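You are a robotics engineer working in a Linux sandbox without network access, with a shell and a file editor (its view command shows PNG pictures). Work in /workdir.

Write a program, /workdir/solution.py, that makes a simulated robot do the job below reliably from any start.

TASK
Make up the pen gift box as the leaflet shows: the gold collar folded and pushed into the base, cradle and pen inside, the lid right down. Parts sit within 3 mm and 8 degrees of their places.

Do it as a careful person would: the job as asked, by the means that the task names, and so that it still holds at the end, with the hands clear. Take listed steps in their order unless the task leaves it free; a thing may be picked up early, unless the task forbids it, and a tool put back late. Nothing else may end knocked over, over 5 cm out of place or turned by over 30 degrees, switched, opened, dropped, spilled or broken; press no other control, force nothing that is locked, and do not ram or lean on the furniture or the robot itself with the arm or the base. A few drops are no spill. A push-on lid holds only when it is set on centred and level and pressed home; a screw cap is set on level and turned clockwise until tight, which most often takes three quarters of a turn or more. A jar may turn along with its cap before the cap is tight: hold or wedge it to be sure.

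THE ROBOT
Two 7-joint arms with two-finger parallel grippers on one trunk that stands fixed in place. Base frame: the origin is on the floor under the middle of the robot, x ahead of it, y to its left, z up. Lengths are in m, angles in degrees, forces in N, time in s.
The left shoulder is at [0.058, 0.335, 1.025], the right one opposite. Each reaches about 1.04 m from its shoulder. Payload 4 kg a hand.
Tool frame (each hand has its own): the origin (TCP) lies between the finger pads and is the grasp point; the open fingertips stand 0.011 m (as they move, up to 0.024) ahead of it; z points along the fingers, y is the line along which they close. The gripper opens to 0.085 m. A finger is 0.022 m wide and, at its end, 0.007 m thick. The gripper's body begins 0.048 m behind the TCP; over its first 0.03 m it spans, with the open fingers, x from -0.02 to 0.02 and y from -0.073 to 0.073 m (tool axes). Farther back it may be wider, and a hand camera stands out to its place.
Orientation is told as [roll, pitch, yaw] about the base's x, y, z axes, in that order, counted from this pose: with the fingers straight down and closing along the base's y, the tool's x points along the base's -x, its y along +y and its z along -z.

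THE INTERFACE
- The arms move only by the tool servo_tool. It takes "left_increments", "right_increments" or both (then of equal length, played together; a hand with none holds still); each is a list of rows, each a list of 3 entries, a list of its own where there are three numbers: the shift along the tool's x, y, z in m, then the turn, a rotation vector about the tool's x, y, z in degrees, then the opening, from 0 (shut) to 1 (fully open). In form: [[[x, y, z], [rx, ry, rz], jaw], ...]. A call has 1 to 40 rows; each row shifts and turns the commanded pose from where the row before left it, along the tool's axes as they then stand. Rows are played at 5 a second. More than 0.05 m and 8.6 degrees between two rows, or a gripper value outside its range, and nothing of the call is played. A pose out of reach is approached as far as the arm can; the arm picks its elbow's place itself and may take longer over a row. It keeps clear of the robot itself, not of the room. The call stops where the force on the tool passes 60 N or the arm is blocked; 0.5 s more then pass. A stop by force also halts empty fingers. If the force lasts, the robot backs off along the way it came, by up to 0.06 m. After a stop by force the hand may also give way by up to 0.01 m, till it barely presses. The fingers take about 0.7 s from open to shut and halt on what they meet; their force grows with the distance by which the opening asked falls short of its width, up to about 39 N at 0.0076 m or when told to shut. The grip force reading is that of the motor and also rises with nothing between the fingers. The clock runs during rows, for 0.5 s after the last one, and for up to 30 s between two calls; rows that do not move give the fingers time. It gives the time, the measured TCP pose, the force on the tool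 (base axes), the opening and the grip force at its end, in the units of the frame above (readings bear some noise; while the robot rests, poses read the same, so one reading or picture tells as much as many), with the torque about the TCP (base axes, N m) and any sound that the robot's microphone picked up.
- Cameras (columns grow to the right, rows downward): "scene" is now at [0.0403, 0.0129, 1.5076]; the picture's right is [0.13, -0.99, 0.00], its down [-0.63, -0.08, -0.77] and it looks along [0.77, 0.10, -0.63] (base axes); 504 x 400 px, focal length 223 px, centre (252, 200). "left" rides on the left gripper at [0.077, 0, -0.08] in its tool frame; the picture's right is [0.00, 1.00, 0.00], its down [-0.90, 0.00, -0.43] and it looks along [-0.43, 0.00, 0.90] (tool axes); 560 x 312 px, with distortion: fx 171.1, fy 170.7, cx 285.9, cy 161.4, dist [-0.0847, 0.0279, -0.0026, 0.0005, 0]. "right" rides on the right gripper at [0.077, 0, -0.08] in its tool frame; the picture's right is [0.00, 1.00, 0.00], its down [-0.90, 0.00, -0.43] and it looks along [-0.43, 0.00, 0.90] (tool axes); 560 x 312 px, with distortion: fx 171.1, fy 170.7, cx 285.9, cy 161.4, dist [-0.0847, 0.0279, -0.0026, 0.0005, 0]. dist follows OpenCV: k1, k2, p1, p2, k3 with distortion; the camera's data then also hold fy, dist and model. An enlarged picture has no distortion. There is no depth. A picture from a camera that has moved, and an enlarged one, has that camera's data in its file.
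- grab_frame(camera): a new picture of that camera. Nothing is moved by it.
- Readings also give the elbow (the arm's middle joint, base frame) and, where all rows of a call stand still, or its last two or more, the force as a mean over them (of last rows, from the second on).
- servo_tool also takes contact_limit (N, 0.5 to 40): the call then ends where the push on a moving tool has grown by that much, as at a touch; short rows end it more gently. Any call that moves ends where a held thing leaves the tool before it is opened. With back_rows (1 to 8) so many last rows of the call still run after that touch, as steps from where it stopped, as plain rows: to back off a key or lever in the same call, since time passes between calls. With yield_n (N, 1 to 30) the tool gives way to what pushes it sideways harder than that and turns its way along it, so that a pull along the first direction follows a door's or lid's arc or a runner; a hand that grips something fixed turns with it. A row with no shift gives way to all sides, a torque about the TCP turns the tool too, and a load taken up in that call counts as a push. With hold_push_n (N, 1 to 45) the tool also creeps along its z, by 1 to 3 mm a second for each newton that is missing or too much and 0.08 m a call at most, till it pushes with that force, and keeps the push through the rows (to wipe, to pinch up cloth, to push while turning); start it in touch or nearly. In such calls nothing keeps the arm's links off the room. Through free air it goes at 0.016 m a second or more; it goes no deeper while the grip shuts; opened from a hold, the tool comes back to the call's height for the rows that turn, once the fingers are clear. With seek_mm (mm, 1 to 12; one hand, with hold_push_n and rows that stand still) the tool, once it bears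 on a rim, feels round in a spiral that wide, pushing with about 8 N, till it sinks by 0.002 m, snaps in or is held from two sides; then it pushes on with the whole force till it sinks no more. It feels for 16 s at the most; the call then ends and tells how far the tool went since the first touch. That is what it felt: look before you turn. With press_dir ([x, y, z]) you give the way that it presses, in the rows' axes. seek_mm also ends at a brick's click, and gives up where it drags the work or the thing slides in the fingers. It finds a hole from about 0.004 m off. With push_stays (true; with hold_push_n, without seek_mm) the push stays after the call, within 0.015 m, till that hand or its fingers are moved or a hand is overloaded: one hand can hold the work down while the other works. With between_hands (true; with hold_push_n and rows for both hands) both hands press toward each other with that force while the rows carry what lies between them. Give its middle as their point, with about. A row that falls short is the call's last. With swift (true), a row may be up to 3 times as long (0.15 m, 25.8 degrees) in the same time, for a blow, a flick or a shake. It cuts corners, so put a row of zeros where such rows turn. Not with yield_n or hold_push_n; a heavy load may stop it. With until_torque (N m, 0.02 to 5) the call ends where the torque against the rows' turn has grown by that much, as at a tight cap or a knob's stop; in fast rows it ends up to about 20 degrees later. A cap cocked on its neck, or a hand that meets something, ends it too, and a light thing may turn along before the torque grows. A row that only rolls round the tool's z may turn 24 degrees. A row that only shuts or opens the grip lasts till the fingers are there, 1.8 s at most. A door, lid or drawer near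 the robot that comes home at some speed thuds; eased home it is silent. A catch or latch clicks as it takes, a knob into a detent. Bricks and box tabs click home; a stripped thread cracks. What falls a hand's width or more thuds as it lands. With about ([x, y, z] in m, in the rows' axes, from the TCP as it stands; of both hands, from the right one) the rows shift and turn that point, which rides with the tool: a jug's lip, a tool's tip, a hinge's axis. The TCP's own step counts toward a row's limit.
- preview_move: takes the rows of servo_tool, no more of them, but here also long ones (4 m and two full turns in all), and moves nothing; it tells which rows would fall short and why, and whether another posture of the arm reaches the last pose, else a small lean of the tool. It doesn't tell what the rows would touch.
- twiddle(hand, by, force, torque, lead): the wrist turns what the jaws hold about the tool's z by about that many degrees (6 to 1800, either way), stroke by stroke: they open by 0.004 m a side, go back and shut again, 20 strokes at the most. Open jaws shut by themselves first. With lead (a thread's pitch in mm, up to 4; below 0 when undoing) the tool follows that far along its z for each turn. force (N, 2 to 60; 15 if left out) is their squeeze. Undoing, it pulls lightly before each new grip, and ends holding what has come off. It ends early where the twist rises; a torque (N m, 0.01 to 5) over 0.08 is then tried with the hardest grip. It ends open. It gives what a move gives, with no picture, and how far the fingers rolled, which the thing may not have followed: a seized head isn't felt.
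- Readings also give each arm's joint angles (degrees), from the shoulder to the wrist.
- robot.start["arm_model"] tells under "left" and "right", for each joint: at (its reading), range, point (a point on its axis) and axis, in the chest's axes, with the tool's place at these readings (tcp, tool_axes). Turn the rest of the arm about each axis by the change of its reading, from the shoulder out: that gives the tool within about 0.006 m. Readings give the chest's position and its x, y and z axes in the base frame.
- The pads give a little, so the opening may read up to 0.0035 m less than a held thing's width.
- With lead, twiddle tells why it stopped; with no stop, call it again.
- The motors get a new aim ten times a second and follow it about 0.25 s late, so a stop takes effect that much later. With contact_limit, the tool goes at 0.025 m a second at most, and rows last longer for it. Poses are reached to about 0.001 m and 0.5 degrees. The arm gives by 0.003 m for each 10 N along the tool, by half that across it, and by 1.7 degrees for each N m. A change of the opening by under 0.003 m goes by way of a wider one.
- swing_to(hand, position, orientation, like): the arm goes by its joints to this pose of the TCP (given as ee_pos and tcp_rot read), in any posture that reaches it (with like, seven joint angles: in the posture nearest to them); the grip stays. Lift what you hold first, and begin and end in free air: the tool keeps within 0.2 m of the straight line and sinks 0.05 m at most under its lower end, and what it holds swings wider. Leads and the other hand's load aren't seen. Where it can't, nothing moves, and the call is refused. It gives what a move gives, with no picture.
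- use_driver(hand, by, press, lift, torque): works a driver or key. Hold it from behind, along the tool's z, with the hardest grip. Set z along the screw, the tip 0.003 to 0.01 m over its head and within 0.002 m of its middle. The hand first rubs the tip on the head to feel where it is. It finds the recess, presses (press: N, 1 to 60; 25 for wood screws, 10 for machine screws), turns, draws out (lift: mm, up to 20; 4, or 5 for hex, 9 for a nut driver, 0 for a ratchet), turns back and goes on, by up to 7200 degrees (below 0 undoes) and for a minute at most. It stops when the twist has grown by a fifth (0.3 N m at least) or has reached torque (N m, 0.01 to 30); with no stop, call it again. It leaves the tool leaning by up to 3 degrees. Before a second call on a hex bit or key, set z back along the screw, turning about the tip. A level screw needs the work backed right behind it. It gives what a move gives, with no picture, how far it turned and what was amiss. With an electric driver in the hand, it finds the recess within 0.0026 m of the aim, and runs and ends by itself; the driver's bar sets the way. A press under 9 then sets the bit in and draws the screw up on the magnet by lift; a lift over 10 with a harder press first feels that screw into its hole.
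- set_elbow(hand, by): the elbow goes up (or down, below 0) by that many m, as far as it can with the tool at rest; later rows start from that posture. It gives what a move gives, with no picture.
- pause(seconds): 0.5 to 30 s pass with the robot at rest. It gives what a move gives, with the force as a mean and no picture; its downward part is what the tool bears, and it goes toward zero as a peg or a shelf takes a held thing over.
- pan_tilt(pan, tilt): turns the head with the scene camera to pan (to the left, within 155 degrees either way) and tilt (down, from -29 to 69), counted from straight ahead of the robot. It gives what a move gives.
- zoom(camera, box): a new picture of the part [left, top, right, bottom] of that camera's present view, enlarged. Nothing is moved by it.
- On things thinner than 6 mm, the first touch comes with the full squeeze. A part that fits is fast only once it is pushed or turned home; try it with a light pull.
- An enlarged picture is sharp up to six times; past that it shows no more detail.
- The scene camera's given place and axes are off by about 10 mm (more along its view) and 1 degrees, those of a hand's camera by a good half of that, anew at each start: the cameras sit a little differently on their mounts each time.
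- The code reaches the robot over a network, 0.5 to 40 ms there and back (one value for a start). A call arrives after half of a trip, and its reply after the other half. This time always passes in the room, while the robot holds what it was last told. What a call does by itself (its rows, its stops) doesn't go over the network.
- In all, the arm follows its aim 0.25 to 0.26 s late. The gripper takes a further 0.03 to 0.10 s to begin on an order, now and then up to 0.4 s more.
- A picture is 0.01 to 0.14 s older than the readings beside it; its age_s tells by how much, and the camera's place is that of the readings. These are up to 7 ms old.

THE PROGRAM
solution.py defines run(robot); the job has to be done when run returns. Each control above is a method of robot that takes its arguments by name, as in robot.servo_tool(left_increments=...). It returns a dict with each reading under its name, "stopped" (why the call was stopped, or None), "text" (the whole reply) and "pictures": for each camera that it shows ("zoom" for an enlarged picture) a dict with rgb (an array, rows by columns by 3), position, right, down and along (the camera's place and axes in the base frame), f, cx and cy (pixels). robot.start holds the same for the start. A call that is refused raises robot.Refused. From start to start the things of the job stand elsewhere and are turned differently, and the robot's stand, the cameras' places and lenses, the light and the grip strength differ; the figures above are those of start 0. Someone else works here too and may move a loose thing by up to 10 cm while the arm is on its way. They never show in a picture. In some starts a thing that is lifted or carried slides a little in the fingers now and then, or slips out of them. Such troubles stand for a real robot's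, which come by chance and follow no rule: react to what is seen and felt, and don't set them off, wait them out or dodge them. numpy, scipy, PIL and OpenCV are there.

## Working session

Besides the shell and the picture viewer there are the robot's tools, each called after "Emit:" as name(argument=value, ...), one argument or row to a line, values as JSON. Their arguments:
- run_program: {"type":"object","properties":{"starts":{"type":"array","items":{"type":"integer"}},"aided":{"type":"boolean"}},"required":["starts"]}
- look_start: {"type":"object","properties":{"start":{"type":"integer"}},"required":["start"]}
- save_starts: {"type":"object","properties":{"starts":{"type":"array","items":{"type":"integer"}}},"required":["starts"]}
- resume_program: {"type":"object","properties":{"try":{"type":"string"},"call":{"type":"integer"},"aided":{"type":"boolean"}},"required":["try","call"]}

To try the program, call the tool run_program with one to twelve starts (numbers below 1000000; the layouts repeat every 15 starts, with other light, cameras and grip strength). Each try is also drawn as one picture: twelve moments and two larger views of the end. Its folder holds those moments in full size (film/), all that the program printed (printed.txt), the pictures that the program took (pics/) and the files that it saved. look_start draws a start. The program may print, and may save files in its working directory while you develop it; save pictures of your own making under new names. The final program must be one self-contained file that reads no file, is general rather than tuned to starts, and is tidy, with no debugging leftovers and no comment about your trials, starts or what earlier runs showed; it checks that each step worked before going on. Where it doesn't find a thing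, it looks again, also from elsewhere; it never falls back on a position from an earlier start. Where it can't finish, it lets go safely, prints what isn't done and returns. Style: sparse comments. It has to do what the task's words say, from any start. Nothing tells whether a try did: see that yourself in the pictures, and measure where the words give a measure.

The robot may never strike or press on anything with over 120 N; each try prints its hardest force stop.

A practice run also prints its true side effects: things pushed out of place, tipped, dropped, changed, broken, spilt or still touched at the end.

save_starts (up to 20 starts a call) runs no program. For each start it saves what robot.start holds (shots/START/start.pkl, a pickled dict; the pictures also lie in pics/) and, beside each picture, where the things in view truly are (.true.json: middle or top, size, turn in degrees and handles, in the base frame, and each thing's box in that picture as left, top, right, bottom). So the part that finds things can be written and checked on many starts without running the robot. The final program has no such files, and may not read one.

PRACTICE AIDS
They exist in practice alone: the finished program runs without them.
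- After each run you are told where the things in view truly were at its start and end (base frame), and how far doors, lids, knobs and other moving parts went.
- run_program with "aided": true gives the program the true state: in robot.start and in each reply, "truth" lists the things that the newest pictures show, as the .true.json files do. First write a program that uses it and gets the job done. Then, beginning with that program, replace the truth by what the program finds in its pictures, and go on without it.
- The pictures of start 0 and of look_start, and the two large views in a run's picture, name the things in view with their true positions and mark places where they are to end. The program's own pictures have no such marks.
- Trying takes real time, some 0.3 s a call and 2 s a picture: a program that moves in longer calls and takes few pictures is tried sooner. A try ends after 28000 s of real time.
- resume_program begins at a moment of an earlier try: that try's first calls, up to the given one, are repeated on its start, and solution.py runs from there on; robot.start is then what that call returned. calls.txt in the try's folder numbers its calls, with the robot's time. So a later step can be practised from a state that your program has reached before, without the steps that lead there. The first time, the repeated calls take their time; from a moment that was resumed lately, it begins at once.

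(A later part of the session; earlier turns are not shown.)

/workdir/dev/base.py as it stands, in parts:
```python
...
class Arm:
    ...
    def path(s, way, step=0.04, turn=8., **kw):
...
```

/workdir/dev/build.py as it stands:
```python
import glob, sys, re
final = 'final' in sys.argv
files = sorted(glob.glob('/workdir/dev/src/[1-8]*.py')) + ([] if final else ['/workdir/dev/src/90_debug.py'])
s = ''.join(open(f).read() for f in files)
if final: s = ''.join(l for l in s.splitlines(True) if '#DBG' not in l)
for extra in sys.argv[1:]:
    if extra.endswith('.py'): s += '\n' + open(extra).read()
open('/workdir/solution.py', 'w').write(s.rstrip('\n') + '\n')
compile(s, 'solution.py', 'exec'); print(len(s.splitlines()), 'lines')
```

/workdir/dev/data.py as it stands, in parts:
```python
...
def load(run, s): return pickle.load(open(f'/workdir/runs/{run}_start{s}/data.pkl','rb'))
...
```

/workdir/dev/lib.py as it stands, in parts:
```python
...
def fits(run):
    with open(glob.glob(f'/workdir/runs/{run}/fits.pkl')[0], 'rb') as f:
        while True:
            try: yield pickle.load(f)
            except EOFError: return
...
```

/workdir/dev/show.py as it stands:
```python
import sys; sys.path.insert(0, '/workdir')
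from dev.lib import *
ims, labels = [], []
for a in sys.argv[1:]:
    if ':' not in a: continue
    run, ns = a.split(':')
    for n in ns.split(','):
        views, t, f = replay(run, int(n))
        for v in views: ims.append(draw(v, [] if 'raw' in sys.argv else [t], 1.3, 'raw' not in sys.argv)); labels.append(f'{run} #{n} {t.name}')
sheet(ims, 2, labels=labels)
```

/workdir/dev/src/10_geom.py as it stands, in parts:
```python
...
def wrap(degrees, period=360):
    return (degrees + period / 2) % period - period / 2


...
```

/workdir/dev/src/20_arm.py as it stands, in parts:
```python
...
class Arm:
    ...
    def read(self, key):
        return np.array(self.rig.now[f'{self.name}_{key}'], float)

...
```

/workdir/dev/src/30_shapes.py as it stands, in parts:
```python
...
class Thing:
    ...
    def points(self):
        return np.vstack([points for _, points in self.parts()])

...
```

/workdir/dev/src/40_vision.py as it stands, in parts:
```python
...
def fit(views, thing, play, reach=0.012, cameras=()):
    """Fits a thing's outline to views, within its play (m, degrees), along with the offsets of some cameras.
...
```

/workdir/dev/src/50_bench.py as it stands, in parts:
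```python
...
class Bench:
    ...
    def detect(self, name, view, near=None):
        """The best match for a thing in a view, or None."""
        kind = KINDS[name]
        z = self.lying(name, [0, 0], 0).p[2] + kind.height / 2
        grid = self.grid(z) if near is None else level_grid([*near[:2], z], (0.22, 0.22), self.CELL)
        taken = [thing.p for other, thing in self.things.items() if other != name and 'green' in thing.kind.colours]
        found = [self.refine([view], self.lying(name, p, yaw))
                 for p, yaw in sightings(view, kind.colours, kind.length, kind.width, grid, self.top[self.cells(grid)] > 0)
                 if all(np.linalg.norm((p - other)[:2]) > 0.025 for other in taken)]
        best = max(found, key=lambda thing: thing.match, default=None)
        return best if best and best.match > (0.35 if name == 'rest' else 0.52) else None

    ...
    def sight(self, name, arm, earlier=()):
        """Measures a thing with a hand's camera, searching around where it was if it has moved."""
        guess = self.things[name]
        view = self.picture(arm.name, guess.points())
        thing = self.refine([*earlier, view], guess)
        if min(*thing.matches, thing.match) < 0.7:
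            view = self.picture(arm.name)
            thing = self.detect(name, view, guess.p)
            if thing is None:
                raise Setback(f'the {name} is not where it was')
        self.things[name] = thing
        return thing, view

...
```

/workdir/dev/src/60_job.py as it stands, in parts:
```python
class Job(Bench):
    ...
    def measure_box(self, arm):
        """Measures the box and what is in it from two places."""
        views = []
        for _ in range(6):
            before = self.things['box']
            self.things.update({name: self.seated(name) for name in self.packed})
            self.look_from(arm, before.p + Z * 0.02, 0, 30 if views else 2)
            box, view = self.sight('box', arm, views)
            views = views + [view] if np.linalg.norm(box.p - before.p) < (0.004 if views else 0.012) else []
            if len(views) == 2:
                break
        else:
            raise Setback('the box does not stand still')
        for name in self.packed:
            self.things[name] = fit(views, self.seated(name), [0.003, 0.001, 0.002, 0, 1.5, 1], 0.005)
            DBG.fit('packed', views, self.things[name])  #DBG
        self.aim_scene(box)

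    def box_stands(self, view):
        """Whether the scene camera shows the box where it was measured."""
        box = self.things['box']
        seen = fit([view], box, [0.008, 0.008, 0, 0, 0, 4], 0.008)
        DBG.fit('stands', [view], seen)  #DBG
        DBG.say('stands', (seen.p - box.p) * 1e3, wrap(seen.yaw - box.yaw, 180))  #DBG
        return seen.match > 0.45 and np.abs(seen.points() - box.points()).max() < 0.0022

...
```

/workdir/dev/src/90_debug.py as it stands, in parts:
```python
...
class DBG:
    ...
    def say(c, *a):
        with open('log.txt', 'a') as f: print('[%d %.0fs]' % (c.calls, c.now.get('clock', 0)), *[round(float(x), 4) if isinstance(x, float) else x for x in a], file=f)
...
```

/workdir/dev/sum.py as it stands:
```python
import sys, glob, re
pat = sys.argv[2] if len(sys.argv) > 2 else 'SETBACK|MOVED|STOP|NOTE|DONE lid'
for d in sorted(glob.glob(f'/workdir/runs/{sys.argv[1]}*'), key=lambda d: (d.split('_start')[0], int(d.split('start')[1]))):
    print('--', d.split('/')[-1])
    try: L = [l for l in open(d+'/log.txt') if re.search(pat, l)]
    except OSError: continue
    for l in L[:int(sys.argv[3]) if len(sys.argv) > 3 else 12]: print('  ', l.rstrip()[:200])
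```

```bash
cd /workdir; python3 - <<'E'
p='/workdir/dev/src/60_job.py'; s=open(p).read()
s=s.replace("0, 30 if views else 2)","0, 42 if views else 14)")
s=s.replace("return seen.match > 0.45 and np.abs(seen.points() - box.points()).max() < 0.0022","return seen.match > 0.45 and np.linalg.norm(seen.p - box.p) < 0.0025 and abs(wrap(seen.yaw - box.yaw)) < 2")
s=s.replace("""        DBG.fit('stands', [view], seen)  #DBG
        DBG.say('stands', (seen.p - box.p) * 1e3,""","""        DBG.say('stands', seen.match, (seen.p - box.p) * 1e3,""")
open(p,'w').write(s)
p='/workdir/dev/src/50_bench.py'; s=open(p).read()
s=s.replace("if min(*thing.matches, thing.match) < 0.7:","if min(*thing.matches, thing.match) < 0.6:")
s=s.replace("(0.35 if name == 'rest' else 0.52)","(0.35 if name == 'rest' else 0.5)")
s=s.replace("taken = [thing.p for other, thing in self.things.items() if other != name and 'green' in thing.kind.colours]","taken = [thing.p for other, thing in self.things.items() if other != name and thing.kind.colours[0] == kind.colours[0]]")
open(p,'w').write(s)
E
python3 dev/build.py
```

```text
1504 lines
```

Emit:
run_program(
  starts=[1,2,3,4,5,6],
  aided=true,
)

```text
start 1: the program ran to its end; ended at 305 s after 192 calls; force stops 0; side effects: none; picture: runs/023_start1/film.png
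truly, at the start (base frame, m): pen box base middle [0.817, 0.106, 0.752], turned 122.0 degrees; gold card collar middle [0.658, 0.16, 0.753], turned -80.0 degrees; velvet pen cradle middle [0.771, 0.315, 0.751], turned -175.0 degrees; lacquer pen middle [0.764, -0.237, 0.746], turned -12.0 degrees; pen box lid middle [0.715, -0.032, 0.75], turned 177.0 degrees; pen rest middle [0.65, -0.2, 0.745], turned -90.0 degrees; gold card collar left wall middle [0.641, 0.258, 0.753], turned to -0.0 degrees (shut 90.0, open 0.0); gold card collar front wall middle [0.617, 0.153, 0.753], turned to -0.0 degrees (shut 90.0, open 0.0); gold card collar back wall middle [0.699, 0.168, 0.753], turned to -0.0 degrees (shut 90.0, open 0.0); gold card collar right wall middle [0.675, 0.063, 0.753], turned to -0.0 degrees (shut 90.0, open 0.0)
truly, at the end (base frame, m): pen box base middle [0.577, -0.09, 0.752], turned 90.0 degrees; gold card collar middle [0.577, -0.09, 0.763], turned -90.0 degrees; velvet pen cradle middle [0.771, 0.315, 0.751], turned -175.0 degrees; lacquer pen middle [0.764, -0.237, 0.746], turned -12.0 degrees; pen box lid middle [0.715, -0.032, 0.75], turned 177.0 degrees; gold card collar right wall middle [0.576, -0.181, 0.776], turned to 56.2 degrees (shut 90.0, open 0.0); pen rest middle [0.65, -0.2, 0.745], turned -90.0 degrees
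truly, parts that move: gold card collar left wall turns from 90 (shut) to 0 (open) degrees: -0 at the start, -3.8 to 100.3 on the way, 55.3 at the end; gold card collar front wall turns from 90 (shut) to 0 (open) degrees: -0 at the start, -0 to 66.9 on the way, 52.9 at the end; gold card collar back wall turns from 90 (shut) to 0 (open) degrees: -0 at the start, -0 to 60.3 on the way, 53 at the end; gold card collar right wall turns from 90 (shut) to 0 (open) degrees: -0 at the start, -4.6 to 71 on the way, 56.2 at the end
collar: the collar did not go down
collar: the collar is nowhere to be seen
Not done: collar

start 2: the program ran to its end; ended at 482 s after 358 calls; force stops 0; side effects: none; picture: runs/023_start2/film.png
truly, at the start (base frame, m): pen box base middle [0.856, 0.149, 0.752], turned 171.0 degrees; gold card collar middle [0.664, 0.11, 0.753], turned -88.0 degrees; velvet pen cradle middle [0.762, 0.315, 0.751], turned -126.0 degrees; lacquer pen middle [0.657, -0.12, 0.746], turned -118.0 degrees; pen box lid middle [0.848, -0.008, 0.75], turned 45.0 degrees; gold card collar left wall middle [0.661, 0.209, 0.753], turned to -0.0 degrees (shut 90.0, open 0.0); gold card collar front wall middle [0.623, 0.109, 0.753], turned to -0.0 degrees (shut 90.0, open 0.0); gold card collar back wall middle [0.706, 0.112, 0.753], turned to -0.0 degrees (shut 90.0, open 0.0); gold card collar right wall middle [0.668, 0.012, 0.753], turned to -0.0 degrees (shut 90.0, open 0.0); pen rest middle [0.7, -0.15, 0.745], turned -90.0 degrees
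truly, at the end (base frame, m): pen box base middle [0.602, 0.017, 0.752], turned 90.0 degrees; gold card collar middle [0.602, 0.016, 0.744], turned -90.0 degrees; velvet pen cradle middle [0.603, 0.017, 0.755], turned 91.0 degrees; lacquer pen middle [0.603, 0.017, 0.767], turned -89.0 degrees; pen box lid middle [0.602, 0.017, 0.774], turned 90.0 degrees
truly, parts that move: gold card collar left wall turns from 90 (shut) to 0 (open) degrees: -0 at the start, -3.6 to 96.2 on the way, 87.6 at the end; gold card collar front wall turns from 90 (shut) to 0 (open) degrees: -0 at the start, -0 to 89.8 on the way, 88.8 at the end; gold card collar back wall turns from 90 (shut) to 0 (open) degrees: -0 at the start, -1.2 to 89.3 on the way, 89.2 at the end; gold card collar right wall turns from 90 (shut) to 0 (open) degrees: -0 at the start, -4.8 to 90.9 on the way, 90.8 at the end

start 3: the program ran to its end; ended at 323 s after 197 calls; force stops 0; side effects: none; picture: runs/023_start3/film.png
truly, at the start (base frame, m): pen box base middle [0.832, 0.013, 0.752], turned 120.0 degrees; gold card collar middle [0.684, -0.04, 0.753], turned -106.0 degrees; velvet pen cradle middle [0.768, 0.297, 0.751], turned 122.0 degrees; lacquer pen middle [0.568, -0.2, 0.751], turned -85.0 degrees; pen box lid middle [0.787, -0.297, 0.75], turned 130.0 degrees; pen rest middle [0.568, -0.2, 0.745], turned -85.0 degrees; gold card collar right wall middle [0.656, -0.135, 0.753], turned to -0.0 degrees (shut 90.0, open 0.0); gold card collar front wall middle [0.644, -0.028, 0.753], turned to -0.0 degrees (shut 90.0, open 0.0); gold card collar left wall middle [0.711, 0.055, 0.753], turned to -0.0 degrees (shut 90.0, open 0.0); gold card collar back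 wall middle [0.724, -0.052, 0.753], turned to -0.0 degrees (shut 90.0, open 0.0)
truly, at the end (base frame, m): pen box base middle [0.593, 0.06, 0.752], turned 75.0 degrees; gold card collar middle [0.183, 0.113, 0.047], turned 125.0 degrees; velvet pen cradle middle [0.768, 0.297, 0.751], turned 122.0 degrees; lacquer pen middle [0.568, -0.2, 0.751], turned -85.0 degrees; pen box lid middle [0.787, -0.297, 0.75], turned 130.0 degrees; pen rest middle [0.568, -0.2, 0.745], turned -85.0 degrees
truly, parts that move: gold card collar right wall turns from 90 (shut) to 0 (open) degrees: -0 at the start, -4.2 to 99.4 on the way, 26.3 at the end; gold card collar front wall turns from 90 (shut) to 0 (open) degrees: -0 at the start, -0 to 60.7 on the way, 53.2 at the end; gold card collar left wall turns from 90 (shut) to 0 (open) degrees: -0 at the start, -4.6 to 74.5 on the way, 55.6 at the end; gold card collar back wall turns from 90 (shut) to 0 (open) degrees: -0 at the start, -0.9 to 59.7 on the way, 52.7 at the end
collar: right hand out of reach, approached as far as the arm can
collar: the collar is nowhere to be seen
Not done: collar

start 4: the program ran to its end; ended at 429 s after 324 calls; force stops 0; side effects: none; picture: runs/023_start4/film.png
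truly, at the start (base frame, m): pen box base middle [0.816, 0.15, 0.752], turned -13.0 degrees; gold card collar middle [0.65, 0.148, 0.753], turned -86.0 degrees; velvet pen cradle middle [0.737, 0.35, 0.751], turned -135.0 degrees; lacquer pen middle [0.628, -0.245, 0.746], turned -38.0 degrees; pen box lid middle [0.781, -0.044, 0.75], turned 50.0 degrees; pen rest middle [0.63, -0.132, 0.745], turned -104.0 degrees; gold card collar left wall middle [0.642, 0.246, 0.753], turned to -0.0 degrees (shut 90.0, open 0.0); gold card collar front wall middle [0.608, 0.144, 0.753], turned to -0.0 degrees (shut 90.0, open 0.0); gold card collar back wall middle [0.691, 0.151, 0.753], turned to -0.0 degrees (shut 90.0, open 0.0); gold card collar right wall middle [0.657, 0.049, 0.753], turned to -0.0 degrees (shut 90.0, open 0.0)
truly, at the end (base frame, m): pen box base middle [0.575, -0.045, 0.752], turned -106.0 degrees; gold card collar middle [0.575, -0.045, 0.744], turned -106.0 degrees; velvet pen cradle middle [0.576, -0.045, 0.755], turned 74.0 degrees; lacquer pen middle [0.576, -0.045, 0.767], turned 74.0 degrees; pen box lid middle [0.575, -0.045, 0.774], turned 74.0 degrees
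truly, parts that move: gold card collar left wall turns from 90 (shut) to 0 (open) degrees: -0 at the start, -3.7 to 97.4 on the way, 89.1 at the end; gold card collar front wall turns from 90 (shut) to 0 (open) degrees: -0 at the start, -0 to 89.9 on the way, 89.8 at the end; gold card collar back wall turns from 90 (shut) to 0 (open) degrees: -0 at the start, -0 to 88.3 on the way, 88.2 at the end; gold card collar right wall turns from 90 (shut) to 0 (open) degrees: -0 at the start, -4.5 to 89.1 on the way, 89 at the end

start 5: the program ran to its end; ended at 325 s after 204 calls; force stops 0; side effects: none; picture: runs/023_start5/film.png
truly, at the start (base frame, m): pen box base middle [0.812, 0.073, 0.752], turned -173.0 degrees; gold card collar middle [0.641, 0.072, 0.753], turned -89.0 degrees; velvet pen cradle middle [0.723, 0.323, 0.751], turned -127.0 degrees; lacquer pen middle [0.542, -0.189, 0.746], turned 88.0 degrees; pen box lid middle [0.835, -0.244, 0.75], turned 94.0 degrees; gold card collar left wall middle [0.64, 0.171, 0.753], turned to -0.0 degrees (shut 90.0, open 0.0); gold card collar front wall middle [0.599, 0.072, 0.753], turned to -0.0 degrees (shut 90.0, open 0.0); pen rest middle [0.618, -0.127, 0.745], turned -78.0 degrees; gold card collar back wall middle [0.683, 0.073, 0.753], turned to -0.0 degrees (shut 90.0, open 0.0); gold card collar right wall middle [0.642, -0.026, 0.753], turned to -0.0 degrees (shut 90.0, open 0.0)
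truly, at the end (base frame, m): pen box base middle [0.583, 0.285, 0.752], turned 75.0 degrees; gold card collar middle [0.584, 0.285, 0.744], turned -105.0 degrees; velvet pen cradle middle [0.723, 0.323, 0.751], turned -127.0 degrees; lacquer pen middle [0.542, -0.189, 0.746], turned 88.0 degrees; pen box lid middle [0.835, -0.244, 0.75], turned 94.0 degrees; gold card collar left wall middle [0.604, 0.365, 0.76], turned to 88.4 degrees (shut 90.0, open 0.0); gold card collar front wall middle [0.558, 0.292, 0.76], turned to 86.3 degrees (shut 90.0, open 0.0); gold card collar back wall middle [0.608, 0.279, 0.76], turned to 89.6 degrees (shut 90.0, open 0.0); gold card collar right wall middle [0.563, 0.205, 0.76], turned to 88.3 degrees (shut 90.0, open 0.0)
truly, parts that move: gold card collar left wall turns from 90 (shut) to 0 (open) degrees: -0 at the start, -4.3 to 88.4 on the way, 88.4 at the end; gold card collar front wall turns from 90 (shut) to 0 (open) degrees: -0 at the start, -0 to 86.3 on the way, 86.3 at the end; gold card collar back wall turns from 90 (shut) to 0 (open) degrees: -0 at the start, -0.5 to 89.6 on the way, 89.6 at the end; gold card collar right wall turns from 90 (shut) to 0 (open) degrees: -0 at the start, -4 to 101.4 on the way, 88.3 at the end
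collar: left hand out of reach, approached as far as the arm can
collar: the collar is nowhere to be seen
Not done: collar

start 6: the program ran to its end; ended at 323 s after 191 calls; force stops 0; side effects: none; picture: runs/023_start6/film.png
truly, at the start (base frame, m): pen box base middle [0.826, 0.268, 0.752], turned -91.0 degrees; gold card collar middle [0.607, 0.186, 0.753], turned -80.0 degrees; velvet pen cradle middle [0.702, 0.377, 0.751], turned -85.0 degrees; lacquer pen middle [0.584, -0.06, 0.746], turned -105.0 degrees; pen box lid middle [0.726, 0.076, 0.75], turned -84.0 degrees; pen rest middle [0.65, -0.1, 0.745], turned -90.0 degrees; gold card collar right wall middle [0.623, 0.089, 0.753], turned to -0.0 degrees (shut 90.0, open 0.0); gold card collar left wall middle [0.59, 0.284, 0.753], turned to -0.0 degrees (shut 90.0, open 0.0); gold card collar front wall middle [0.565, 0.179, 0.753], turned to -0.0 degrees (shut 90.0, open 0.0); gold card collar back wall middle [0.648, 0.194, 0.753], turned to -0.0 degrees (shut 90.0, open 0.0)
truly, at the end (base frame, m): pen box base middle [0.583, -0.241, 0.752], turned -90.0 degrees; gold card collar middle [0.583, -0.241, 0.744], turned -90.0 degrees; velvet pen cradle middle [0.702, 0.377, 0.751], turned -85.0 degrees; lacquer pen middle [0.584, -0.06, 0.746], turned -105.0 degrees; pen box lid middle [0.726, 0.076, 0.75], turned -84.0 degrees; gold card collar right wall middle [0.583, -0.324, 0.76], turned to 89.4 degrees (shut 90.0, open 0.0); gold card collar front wall middle [0.557, -0.241, 0.76], turned to 88.0 degrees (shut 90.0, open 0.0); gold card collar back wall middle [0.609, -0.241, 0.76], turned to 88.0 degrees (shut 90.0, open 0.0); wooden block middle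 [0.607, 0.186, 0.746], turned -80.0 degrees; gold card collar left wall middle [0.583, -0.158, 0.76], turned to 87.2 degrees (shut 90.0, open 0.0)
truly, parts that move: gold card collar right wall turns from 90 (shut) to 0 (open) degrees: -0 at the start, -4.4 to 89.4 on the way, 89.4 at the end; gold card collar left wall turns from 90 (shut) to 0 (open) degrees: -0 at the start, -3.7 to 95.8 on the way, 87.2 at the end; gold card collar front wall turns from 90 (shut) to 0 (open) degrees: -0 at the start, -0 to 88 on the way, 88 at the end; gold card collar back wall turns from 90 (shut) to 0 (open) degrees: -0 at the start, -0 to 88 on the way, 88 at the end
collar: right hand out of reach, approached as far as the arm can
collar: the collar is nowhere to be seen
Not done: collar
```

```bash
cd /workdir; python3 dev/sum.py 023 'SETBACK|MOVED|STOP|NOTE|SLIDE|pressed|down|push|DONE lid' 14 | cut -c1-230
```

```text
-- 023_start1
   [57 90s] SLIDE pen box base [-0.9  0.1 16.9] -> [-2.3 -0.1 21.7] tilt 0 z 0.808 w 0.058 collar_step>shift>put_down>travel
   [154 232s] pressed 0.0175 [-0.9 -0.1  6.6] 0.0763 [ 0.29  0.02 17.49] base[0.577, -0.09, 0.752] y90.0 t0
   [156 235s] SETBACK the collar did not go down at work:1412 > collar_step:1278 > press_collar:1266
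   [192 305s] SETBACK the collar is nowhere to be seen at work:1412 > collar_step:1273 > find:830
-- 023_start2
   [162 242s] pressed -0.0004 [-2.4 -0.6  9. ] 0.0762 [-1.44 -0.42 -0.44] base[0.62, -0.3, 0.752] y90.0 t0
   [227 327s] SLIDE velvet pen cradle [-2.6 -0.2 23.3] -> [-4.4  0.2 28.4] tilt 2 z 0.807 w 0.0181 _run_code>cradle_step>hover>travel
   [239 339s] cradle down [ 0.46 -0.22  1.  ] [-2.4 -0.4  5.5]
   [289 393s] pen down [ 0.39 -0.46  3.05] [-0.3  0.1  5.2]
   [307 420s] MOVED pen box lid [0.848, -0.008, 0.75] 45.0 -> [0.891, 0.033, 0.75] 45.0 tilt 0 hand 0.06 lid_step>fetch>approach>travel
   [308 422s] MOVED pen box lid [0.891, 0.033, 0.75] 45.0 -> [0.907, 0.05, 0.75] 45.0 tilt 0 hand 0.09 approach>sight>picture>rest
   [353 474s] lid push [ 0.53  0.09 -0.15] [-0.6 -1.3  7.4] [-0.08  0.1   0.02]
   [356 478s] DONE lid base[0.602, 0.017, 0.752] y90.0 t0 collar[0.602, 0.016, 0.744] y-90.0 t0 cradle[0.603, 0.017, 0.755] y91.0 t0 pen[0.603, 0.017, 0.767] y-89.0 t8 lid[0.602, 0.017, 0.774] y90.0 t0
-- 023_start3
   [46 77s] MOVED pen box base [0.832, 0.013, 0.752] 120.0 -> [0.847, -0.051, 0.752] 120.0 tilt 0 hand 0.06 collar_step>shift>approach>travel
   [153 223s] NOTE right hand out of reach, approached as far as the arm can row 20 (row 20: joint 4, 6 at its end (1 is at the shoulder); short by 0.003 m and 4.0 degrees) _run_code>collar_step>fold_col
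   [153 223s] SETBACK right hand out of reach, approached as far as the arm can at work:1412 > collar_step:1277 > fold_collar:1231 > carry_tray:1210 > play:282
   [154 230s] SLIDE gold card collar [ -0.4 -69.5  76.4] -> [ -1.  -65.3  82.6] tilt 7 z 0.817 w 0.0015 _run_code>recover>let_go>move
   [156 232s] SLIDE gold card collar [ -0.9 -65.3  82.5] -> [ -1.  -37.3 106.5] tilt 32 z 0.782 w 0.0015 _run_code>recover>let_go>move
   [159 240s] MOVED gold card collar [0.543, 0.019, 0.782] -29.0 -> [0.519, 0.008, 0.843] -29.0 tilt 33 hand 0.15 _run_code>recover>let_go>move
   [162 258s] MOVED gold card collar [0.519, 0.008, 0.843] -29.0 -> [0.183, 0.113, 0.047] 125.0 tilt 0 hand 0.52 collar_step>survey>park>travel
   [162 258s] NOTE heard thud collar_step>survey>park>travel
   [197 323s] SETBACK the collar is nowhere to be seen at work:1412 > collar_step:1273 > find:830
-- 023_start4
   [44 72s] MOVED pen box base [0.816, 0.15, 0.752] -13.0 -> [0.832, 0.083, 0.752] -11.0 tilt 0 hand 0.06 collar_step>shift>approach>travel
   [166 241s] pressed -0.0008 [-0.7  0.6  8.1] 0.0769 [ 1.15  0.3  -0.81] base[0.575, -0.044, 0.752] y-105.0 t0
   [207 293s] SLIDE velvet pen cradle [-1.1  0.1 24.1] -> [-2.3  0.2 27.8] tilt 0 z 0.756 w 0.018 _run_module_as_main>_run_code>cradle_step>lower
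   [209 295s] cradle down [ 0.72 -0.33  5.62] [-0.3  0.7  4.5]
   [226 312s] cradle down [0.81 0.07 1.47] [-1.1  0.4  6. ]
   [273 365s] pen down [0.35 0.27 3.27] [0.1 0.9 3.2]
   [319 420s] lid push [ 0.92  0.51 -0.52] [-1.8 -1.   6.1] [-0.05  0.14  0.  ]
   [322 425s] DONE lid base[0.575, -0.045, 0.752] y-106.0 t0 collar[0.575, -0.045, 0.744] y-106.0 t0 cradle[0.576, -0.045, 0.755] y74.0 t0 pen[0.576, -0.045, 0.767] y74.0 t79 lid[0.575, -0.045, 0.774] y7
-- 023_start5
   [161 250s] pressed 0.0 [-1.8  0.6  7.4] 0.0761 [-0.34 -0.27  0.03] base[0.583, 0.285, 0.752] y75.0 t0
   [162 251s] STOP stopped in row 3 (left hand): the held thing left the tool; the commanded pose is now the measured one _run_code>collar_step>press_collar>move
   [168 258s] NOTE left hand out of reach, approached as far as the arm can row 4 (row 4: joint 4 at its end (1 is at the shoulder); short by 0.004 m and 2.0 degrees) press_collar>measure_box>look_from>t
   [168 258s] SETBACK left hand out of reach, approached as far as the arm can at work:1412 > collar_step:1278 > press_collar:1269 > measure_box:1290 > look_from:764 > travel:227 > play:282
   [204 325s] SETBACK the collar is nowhere to be seen at work:1412 > collar_step:1273 > find:830
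-- 023_start6
   [55 91s] SLIDE pen box base [-2.9  0.3 18.6] -> [-2.7  0.3 22.5] tilt 1 z 0.81 w 0.0578 collar_step>shift>put_down>travel
   [131 213s] SLIDE gold card collar [ -0.3 -73.1  76.7] -> [ -2.1 -70.4  74. ] tilt 0 z 0.828 w 0.0016 _run_code>collar_step>fold_collar>carry_tray
   [148 245s] pressed -0.0009 [-2.4 -0.6  6. ] 0.0765 [ 0.27  0.65 -0.88] base[0.584, -0.241, 0.752] y-90.0 t0
   [154 252s] NOTE right hand out of reach, approached as far as the arm can row 4 (row 4: joint 4 at its end (1 is at the shoulder); short by 0.005 m and 2.0 degrees) press_collar>measure_box>look_from>
   [154 252s] SETBACK right hand out of reach, approached as far as the arm can at work:1412 > collar_step:1278 > press_collar:1269 > measure_box:1290 > look_from:764 > travel:227 > play:282
   [191 323s] SETBACK the collar is nowhere to be seen at work:1412 > collar_step:1273 > find:830
```

```bash
cd /workdir; grep -B8 -A2 pressed runs/023_start1/log.txt | cut -c1-200; sed -n '/^14[0-9] \|^15[0-6] /p' runs/023_start1/joints.txt | cut -c1-170; grep -n "^ *1\(49\|5[0-4]\)" runs/023_start1/calls.txt | cut -c1-200; echo; grep 'spot\|swept' runs/023_start3/log.txt; sed -n '/^1[345][0-9] /p' runs/023_start3/joints.txt | cut -c1-170 | head -20; python3 -c "
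import pickle;s=pickle.load(open('shots/0/start.pkl','rb'));print(s['arm_model']['right']['range'])"
```

```text
[116 169s] #21 collar held left [599.1   0.1 884. ] tilt [-0.1 -0. ] [53.9 53.8 -2.9 -0.2] m [0.98] err [ 0.1 -0.9  0.7] yaw -0.3 walls {'l': -3, 'f': 53, 'b': 53, 'r': -1} t0
[123 178s] pinch right 0.002 [-0.9  0.5 -0.8] [ 1.  -0.1  0.1]
[127 181s] #22 collar held left [599.3  -0.3 878.4] tilt [-4.7 -0. ] [52.8 55.  -1.2  3.3] m [1.] err [ 0.3 -1.2  1.1] yaw -0.3 walls {'l': -1, 'f': 53, 'b': 53, 'r': -5} t5
[133 193s] pinch left 0.0015 [0.3 0.1 0. ] [ 0.1  0.2 -0.4]
[136 205s] swept [ 0.3 -1.9 -1.1] [0.3 3.  0.4]
[140 208s] #23 collar held right [573.1 -89.5 824.6] tilt [0.5 0.4] [53.4 51.7 60.5 59.3] m [1.   0.37] err [0.1 0.5 0.3] yaw -0.1 walls {'l': 59, 'f': 53, 'b': 53, 'r': 60} t1
[141 208s] #24 base  left [575.2 -89.7 740. ] tilt [ 0. -0.]  m [0.99] err [0.2 0.3 0. ] yaw -0.1
[151 226s] #25 collar held right [575.5 -89.3 762.1] tilt [ 0.1 -1.1] [50.1 52.2 54.1 56.2] m [0.98] err [-0.5  0.7 -0.2] yaw -0.2 walls {'l': 55, 'f': 53, 'b': 53, 'r': 56} t1
[154 232s] pressed 0.0175 [-0.9 -0.1  6.6] 0.0763 [ 0.29  0.02 17.49] base[0.577, -0.09, 0.752] y90.0 t0
[156 235s] SETBACK the collar did not go down at work:1412 > collar_step:1278 > press_collar:1266
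[156 235s] ===== collar
142 _run_code>collar_step>fold_collar>carry_tray L [ 23  50  11  86 -54  49  23] [576.  10. 804.] R [ -5  47  -5  93 -37  47  28] [ 574. -190.  805.]
143 _run_code>collar_step>fold_collar>carry_tray L [ 23  51  10  86 -55  48  24] [577.  10. 794.] R [ -5  48  -5  93 -38  46  29] [ 574. -190.  795.]
144 _run_module_as_main>_run_code>collar_step>fold_collar L [ 23  51  10  86 -54  48  23] [577.  11. 795.] R [ -5  48  -5  93 -37  46  28] [ 575. -190.  795.]
145 _run_module_as_main>_run_code>collar_step>fold_collar L [ 21  46  12  86 -51  53  21] [578.  36. 838.] R [ -7  44  -4  91 -35  52  27] [ 577. -216.  838.]
146 presser>park>rise>move                   L [ 22  44  13  85 -50  55  19] [578.  36. 860.] R [ -7  44  -4  91 -35  52  27] [ 576. -215.  838.]
147 press_collar>presser>park>travel         L [  1  20  35  94 -12  70  36] [449. 502. 999.] R [ -7  44  -4  91 -35  52  27] [ 576. -215.  838.]
148 press_collar>presser>park>unwind         L [-23  18   2  93  -1  68  25] [449. 502. 998.] R [ -7  44  -4  91 -35  52  27] [ 576. -215.  838.]
149 collar_step>press_collar>presser>travel  L [-23  18   2  93  -1  68  25] [449. 502. 998.] R [ 33  45  15  76 -12  61 -17] [575. -90. 860.]
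150 press_collar>see_collar>picture>rest     L [-23  18   2  93  -1  68  25] [449. 502. 998.] R [ 33  45  15  76 -12  61 -17] [575. -90. 860.]
152 _run_code>collar_step>press_collar>move  L [-23  18   2  93  -1  68  25] [449. 502. 998.] R [ 33  51  15  79 -14  52 -15] [575. -90. 784.]
153 _run_code>collar_step>press_collar>lower L [-23  18   2  93  -1  68  25] [449. 502. 998.] R [ 33  52  14  80 -14  50 -15] [576. -90. 776.]
154 collar_step>press_collar>lower>move      L [-23  18   2  93  -1  68  25] [449. 502. 998.] R [ 33  52  14  80 -14  50 -15] [576. -90. 776.]
155 _run_code>collar_step>press_collar>move  L [-23  18   2  93  -1  68  25] [449. 502. 998.] R [ 33  50  15  79 -14  52 -15] [574. -90. 786.]
156 collar_step>press_collar>rise>move       L [-23  18   2  93  -1  68  25] [449. 502. 998.] R [ 33  45  16  76 -12  61 -16] [576. -90. 859.]
149:149 225.1 s servo_tool
150:150 226.2 s pause
151:151 226.2 s zoom
152:152 227.8 s servo_tool
153:153 230.8 s servo_tool
154:154 231.6 s servo_tool

[41 65s] spot base [592.    60.   740.05] 75.0 score 0.0224
[146 215s] swept [-0.9  5.1 -1.6] [ 1.2 -4.4  0.4]
130 fold_collar>crease_tabs>pinch>move       L [-26  77 -29  79 -61  76  55] [598. 116. 883.] R [  2  49 -39  70  27  68  50] [ 599. -106.  896.]
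131 fold_collar>crease_tabs>pinch>move       L [-26  77 -29  79 -60  76  55] [598. 116. 884.] R [  2  49 -39  70  27  68  50] [ 599. -106.  896.]
132 fold_collar>crease_tabs>pinch>move       L [-26  77 -29  79 -60  76  55] [598. 116. 884.] R [  2  49 -39  70  27  68  50] [ 598. -106.  896.]
133 collar_step>fold_collar>crease_tabs>move L [-26  77 -29  79 -61  76  55] [598. 116. 883.] R [  2  49 -39  70  27  68  50] [ 600. -106.  896.]
134 collar_step>fold_collar>crease_tabs>move L [-26  77 -29  79 -61  76  55] [598. 116. 883.] R [  3  46 -39  66  26  74  51] [ 599. -104.  939.]
135 crease_tabs>see_collar>picture>rest      L [-26  77 -29  79 -61  76  55] [598. 116. 883.] R [  3  46 -39  66  26  74  51] [ 599. -104.  939.]
137 collar_step>fold_collar>crease_tabs>move L [-26  77 -29  79 -61  76  55] [598. 116. 883.] R [ -4  44 -40  71  25  71  56] [ 598. -157.  937.]
138 collar_step>fold_collar>crease_tabs>travel L [-26  77 -29  79 -61  76  55] [598. 116. 883.] R [-41  92 -54  73 -32  70  40] [ 599. -172.  868.]
139 collar_step>fold_collar>crease_tabs>raise_elbow L [-26  77 -29  79 -61  76  55] [598. 116. 883.] R [-18  78  -4  74 -76 100  61] [ 598. -172.  867.]
140 crease_tabs>pinch>settle>move            L [-26  77 -29  79 -61  76  55] [598. 116. 883.] R [-18  78  -4  74 -76 100  61] [ 598. -172.  867.]
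141 fold_collar>crease_tabs>pinch>move       L [-26  77 -29  79 -61  76  55] [598. 116. 883.] R [-14  76  -7  78 -79  95  63] [ 598. -115.  874.]
142 fold_collar>crease_tabs>pinch>move       L [-26  77 -29  79 -61  76  55] [598. 116. 883.] R [-14  76  -7  78 -79  95  63] [ 598. -115.  874.]
143 fold_collar>crease_tabs>pinch>move       L [-26  77 -29  79 -61  76  55] [598. 116. 883.] R [-14  76  -7  78 -79  95  63] [ 598. -115.  874.]
144 collar_step>fold_collar>crease_tabs>move L [-26  77 -29  80 -61  76  55] [598. 116. 884.] R [-13  72  -5  80 -78  92  61] [ 599. -116.  887.]
145 _run_code>collar_step>fold_collar>crease_tabs L [  2  42  -6  81 -36  59  13] [599. 102. 913.] R [ 44  53  37  54 -17  85 -16] [599. -76. 921.]
146 _run_code>collar_step>fold_collar>crease_tabs L [  5  41  -4  80 -33  59  10] [598. 100. 912.] R [ 19  42  20  80 -47  67  17] [599. -99. 916.]
147 _run_code>collar_step>fold_collar>carry_tray L [  0  52  -6  70 -27  68  24] [616. 155. 855.] R [ 28  40  18  97 -60  45  14] [566. -38. 855.]
148 fold_collar>see_collar>picture>rest      L [  0  52  -6  70 -27  68  24] [616. 154. 855.] R [ 28  40  18  97 -60  45  14] [566. -38. 855.]
153 _run_code>collar_step>fold_collar>carry_tray L [ 17  27 -28 128 -86 -19 -12] [439.  68. 857.] R [ 18  82  10   1 -35 117  35] [615. -26. 854.]
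154 _run_code>recover>let_go>move            L [ 17  27 -28 128 -84 -19 -15] [439.  69. 857.] R [ 18  82  10   1 -35 116  34] [618. -25. 854.]
[[-175.0, 175.0], [-126.0, 126.0], [-175.0, 175.0], [2.0, 145.0], [-175.0, 175.0], [-117.0, 117.0], [-175.0, 175.0]]
```

```bash
cd /workdir; grep -A12 swept runs/023_start3/log.txt | cut -c1-180; python3 - <<'E'
import sys; sys.path.insert(0,'/workdir')
from dev.lib import *
print([(f['n'],f['thing'][0]) for f in fits('023_start3')][-22:])
E
ls runs/023_start1/film runs/023_start1/pics | head -30; python3 dev/show.py 023_start1:25 023_start3:27,28,29
```

```text
[146 215s] swept [-0.9  5.1 -1.6] [ 1.2 -4.4  0.4]
[150 217s] #28 collar held right [592.   56.7 825.4] tilt [ 1.2 -0.3] [52.7 52.9 58.6 60.6] m [0.96 0.93] err [-0.  -0.2  0.2] yaw -0.2 walls {'r': 59, 'f': 53, 'l': 60, 'b': 53} t
[151 217s] #29 base  right [593.1  60.  740. ] tilt [-0.  0.]  m 0 err [0.1 0.  0. ] yaw -0.0
[152 217s] #30 base  right [595.3  59.2 740.1] tilt [-0.  0.]  m 0 err [ 2.3 -0.8  0.1] yaw -1.3
[152 217s] #31 base  right [525.9  20.5 740.1] tilt [-0.  0.]  m [0.53] err [-67.1 -39.5   0.1] yaw 88.5
[153 223s] NOTE right hand out of reach, approached as far as the arm can row 20 (row 20: joint 4, 6 at its end (1 is at the shoulder); short by 0.003 m and 4.0 degrees) _run_code>
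[153 223s] SETBACK right hand out of reach, approached as far as the arm can at work:1412 > collar_step:1277 > fold_collar:1231 > carry_tray:1210 > play:282
[154 230s] SLIDE gold card collar [ -0.4 -69.5  76.4] -> [ -1.  -65.3  82.6] tilt 7 z 0.817 w 0.0015 _run_code>recover>let_go>move
[156 232s] SLIDE gold card collar [ -0.9 -65.3  82.5] -> [ -1.  -37.3 106.5] tilt 32 z 0.782 w 0.0015 _run_code>recover>let_go>move
[159 240s] MOVED gold card collar [0.543, 0.019, 0.782] -29.0 -> [0.519, 0.008, 0.843] -29.0 tilt 33 hand 0.15 _run_code>recover>let_go>move
[159 240s] ===== collar
[162 258s] MOVED gold card collar [0.519, 0.008, 0.843] -29.0 -> [0.183, 0.113, 0.047] 125.0 tilt 0 hand 0.52 collar_step>survey>park>travel
[162 258s] NOTE heard thud collar_step>survey>park>travel
[(15, 'base'), (16, 'collar'), (17, 'base'), (18, 'base'), (19, 'base'), (20, 'base'), (21, 'collar'), (22, 'collar'), (23, 'collar'), (24, 'collar'), (25, 'collar'), (26, 'collar'), (27, 'collar'), (28, 'collar'), (29, 'base'), (30, 'base'), (31, 'base'), (32, 'base'), (33, 'lid'), (34, 'cradle'), (35, 'pen'), (36, 'rest')]
runs/023_start1/film:
00_0s.png
01_12s.png
02_40s.png
03_60s.png
04_84s.png
05_102s.png
06_127s.png
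07_154s.png
08_181s.png
09_215s.png
10_270s.png
11_305s.png

runs/023_start1/pics:
000_left.json
000_left.png
000_right.json
000_right.png
000_scene.json
000_scene.png
006_scene.json
006_scene.png
007_zoom.json
007_zoom.png
010_zoom.json
010_zoom.png
014_zoom.json
014_zoom.png
018_zoom.json
```

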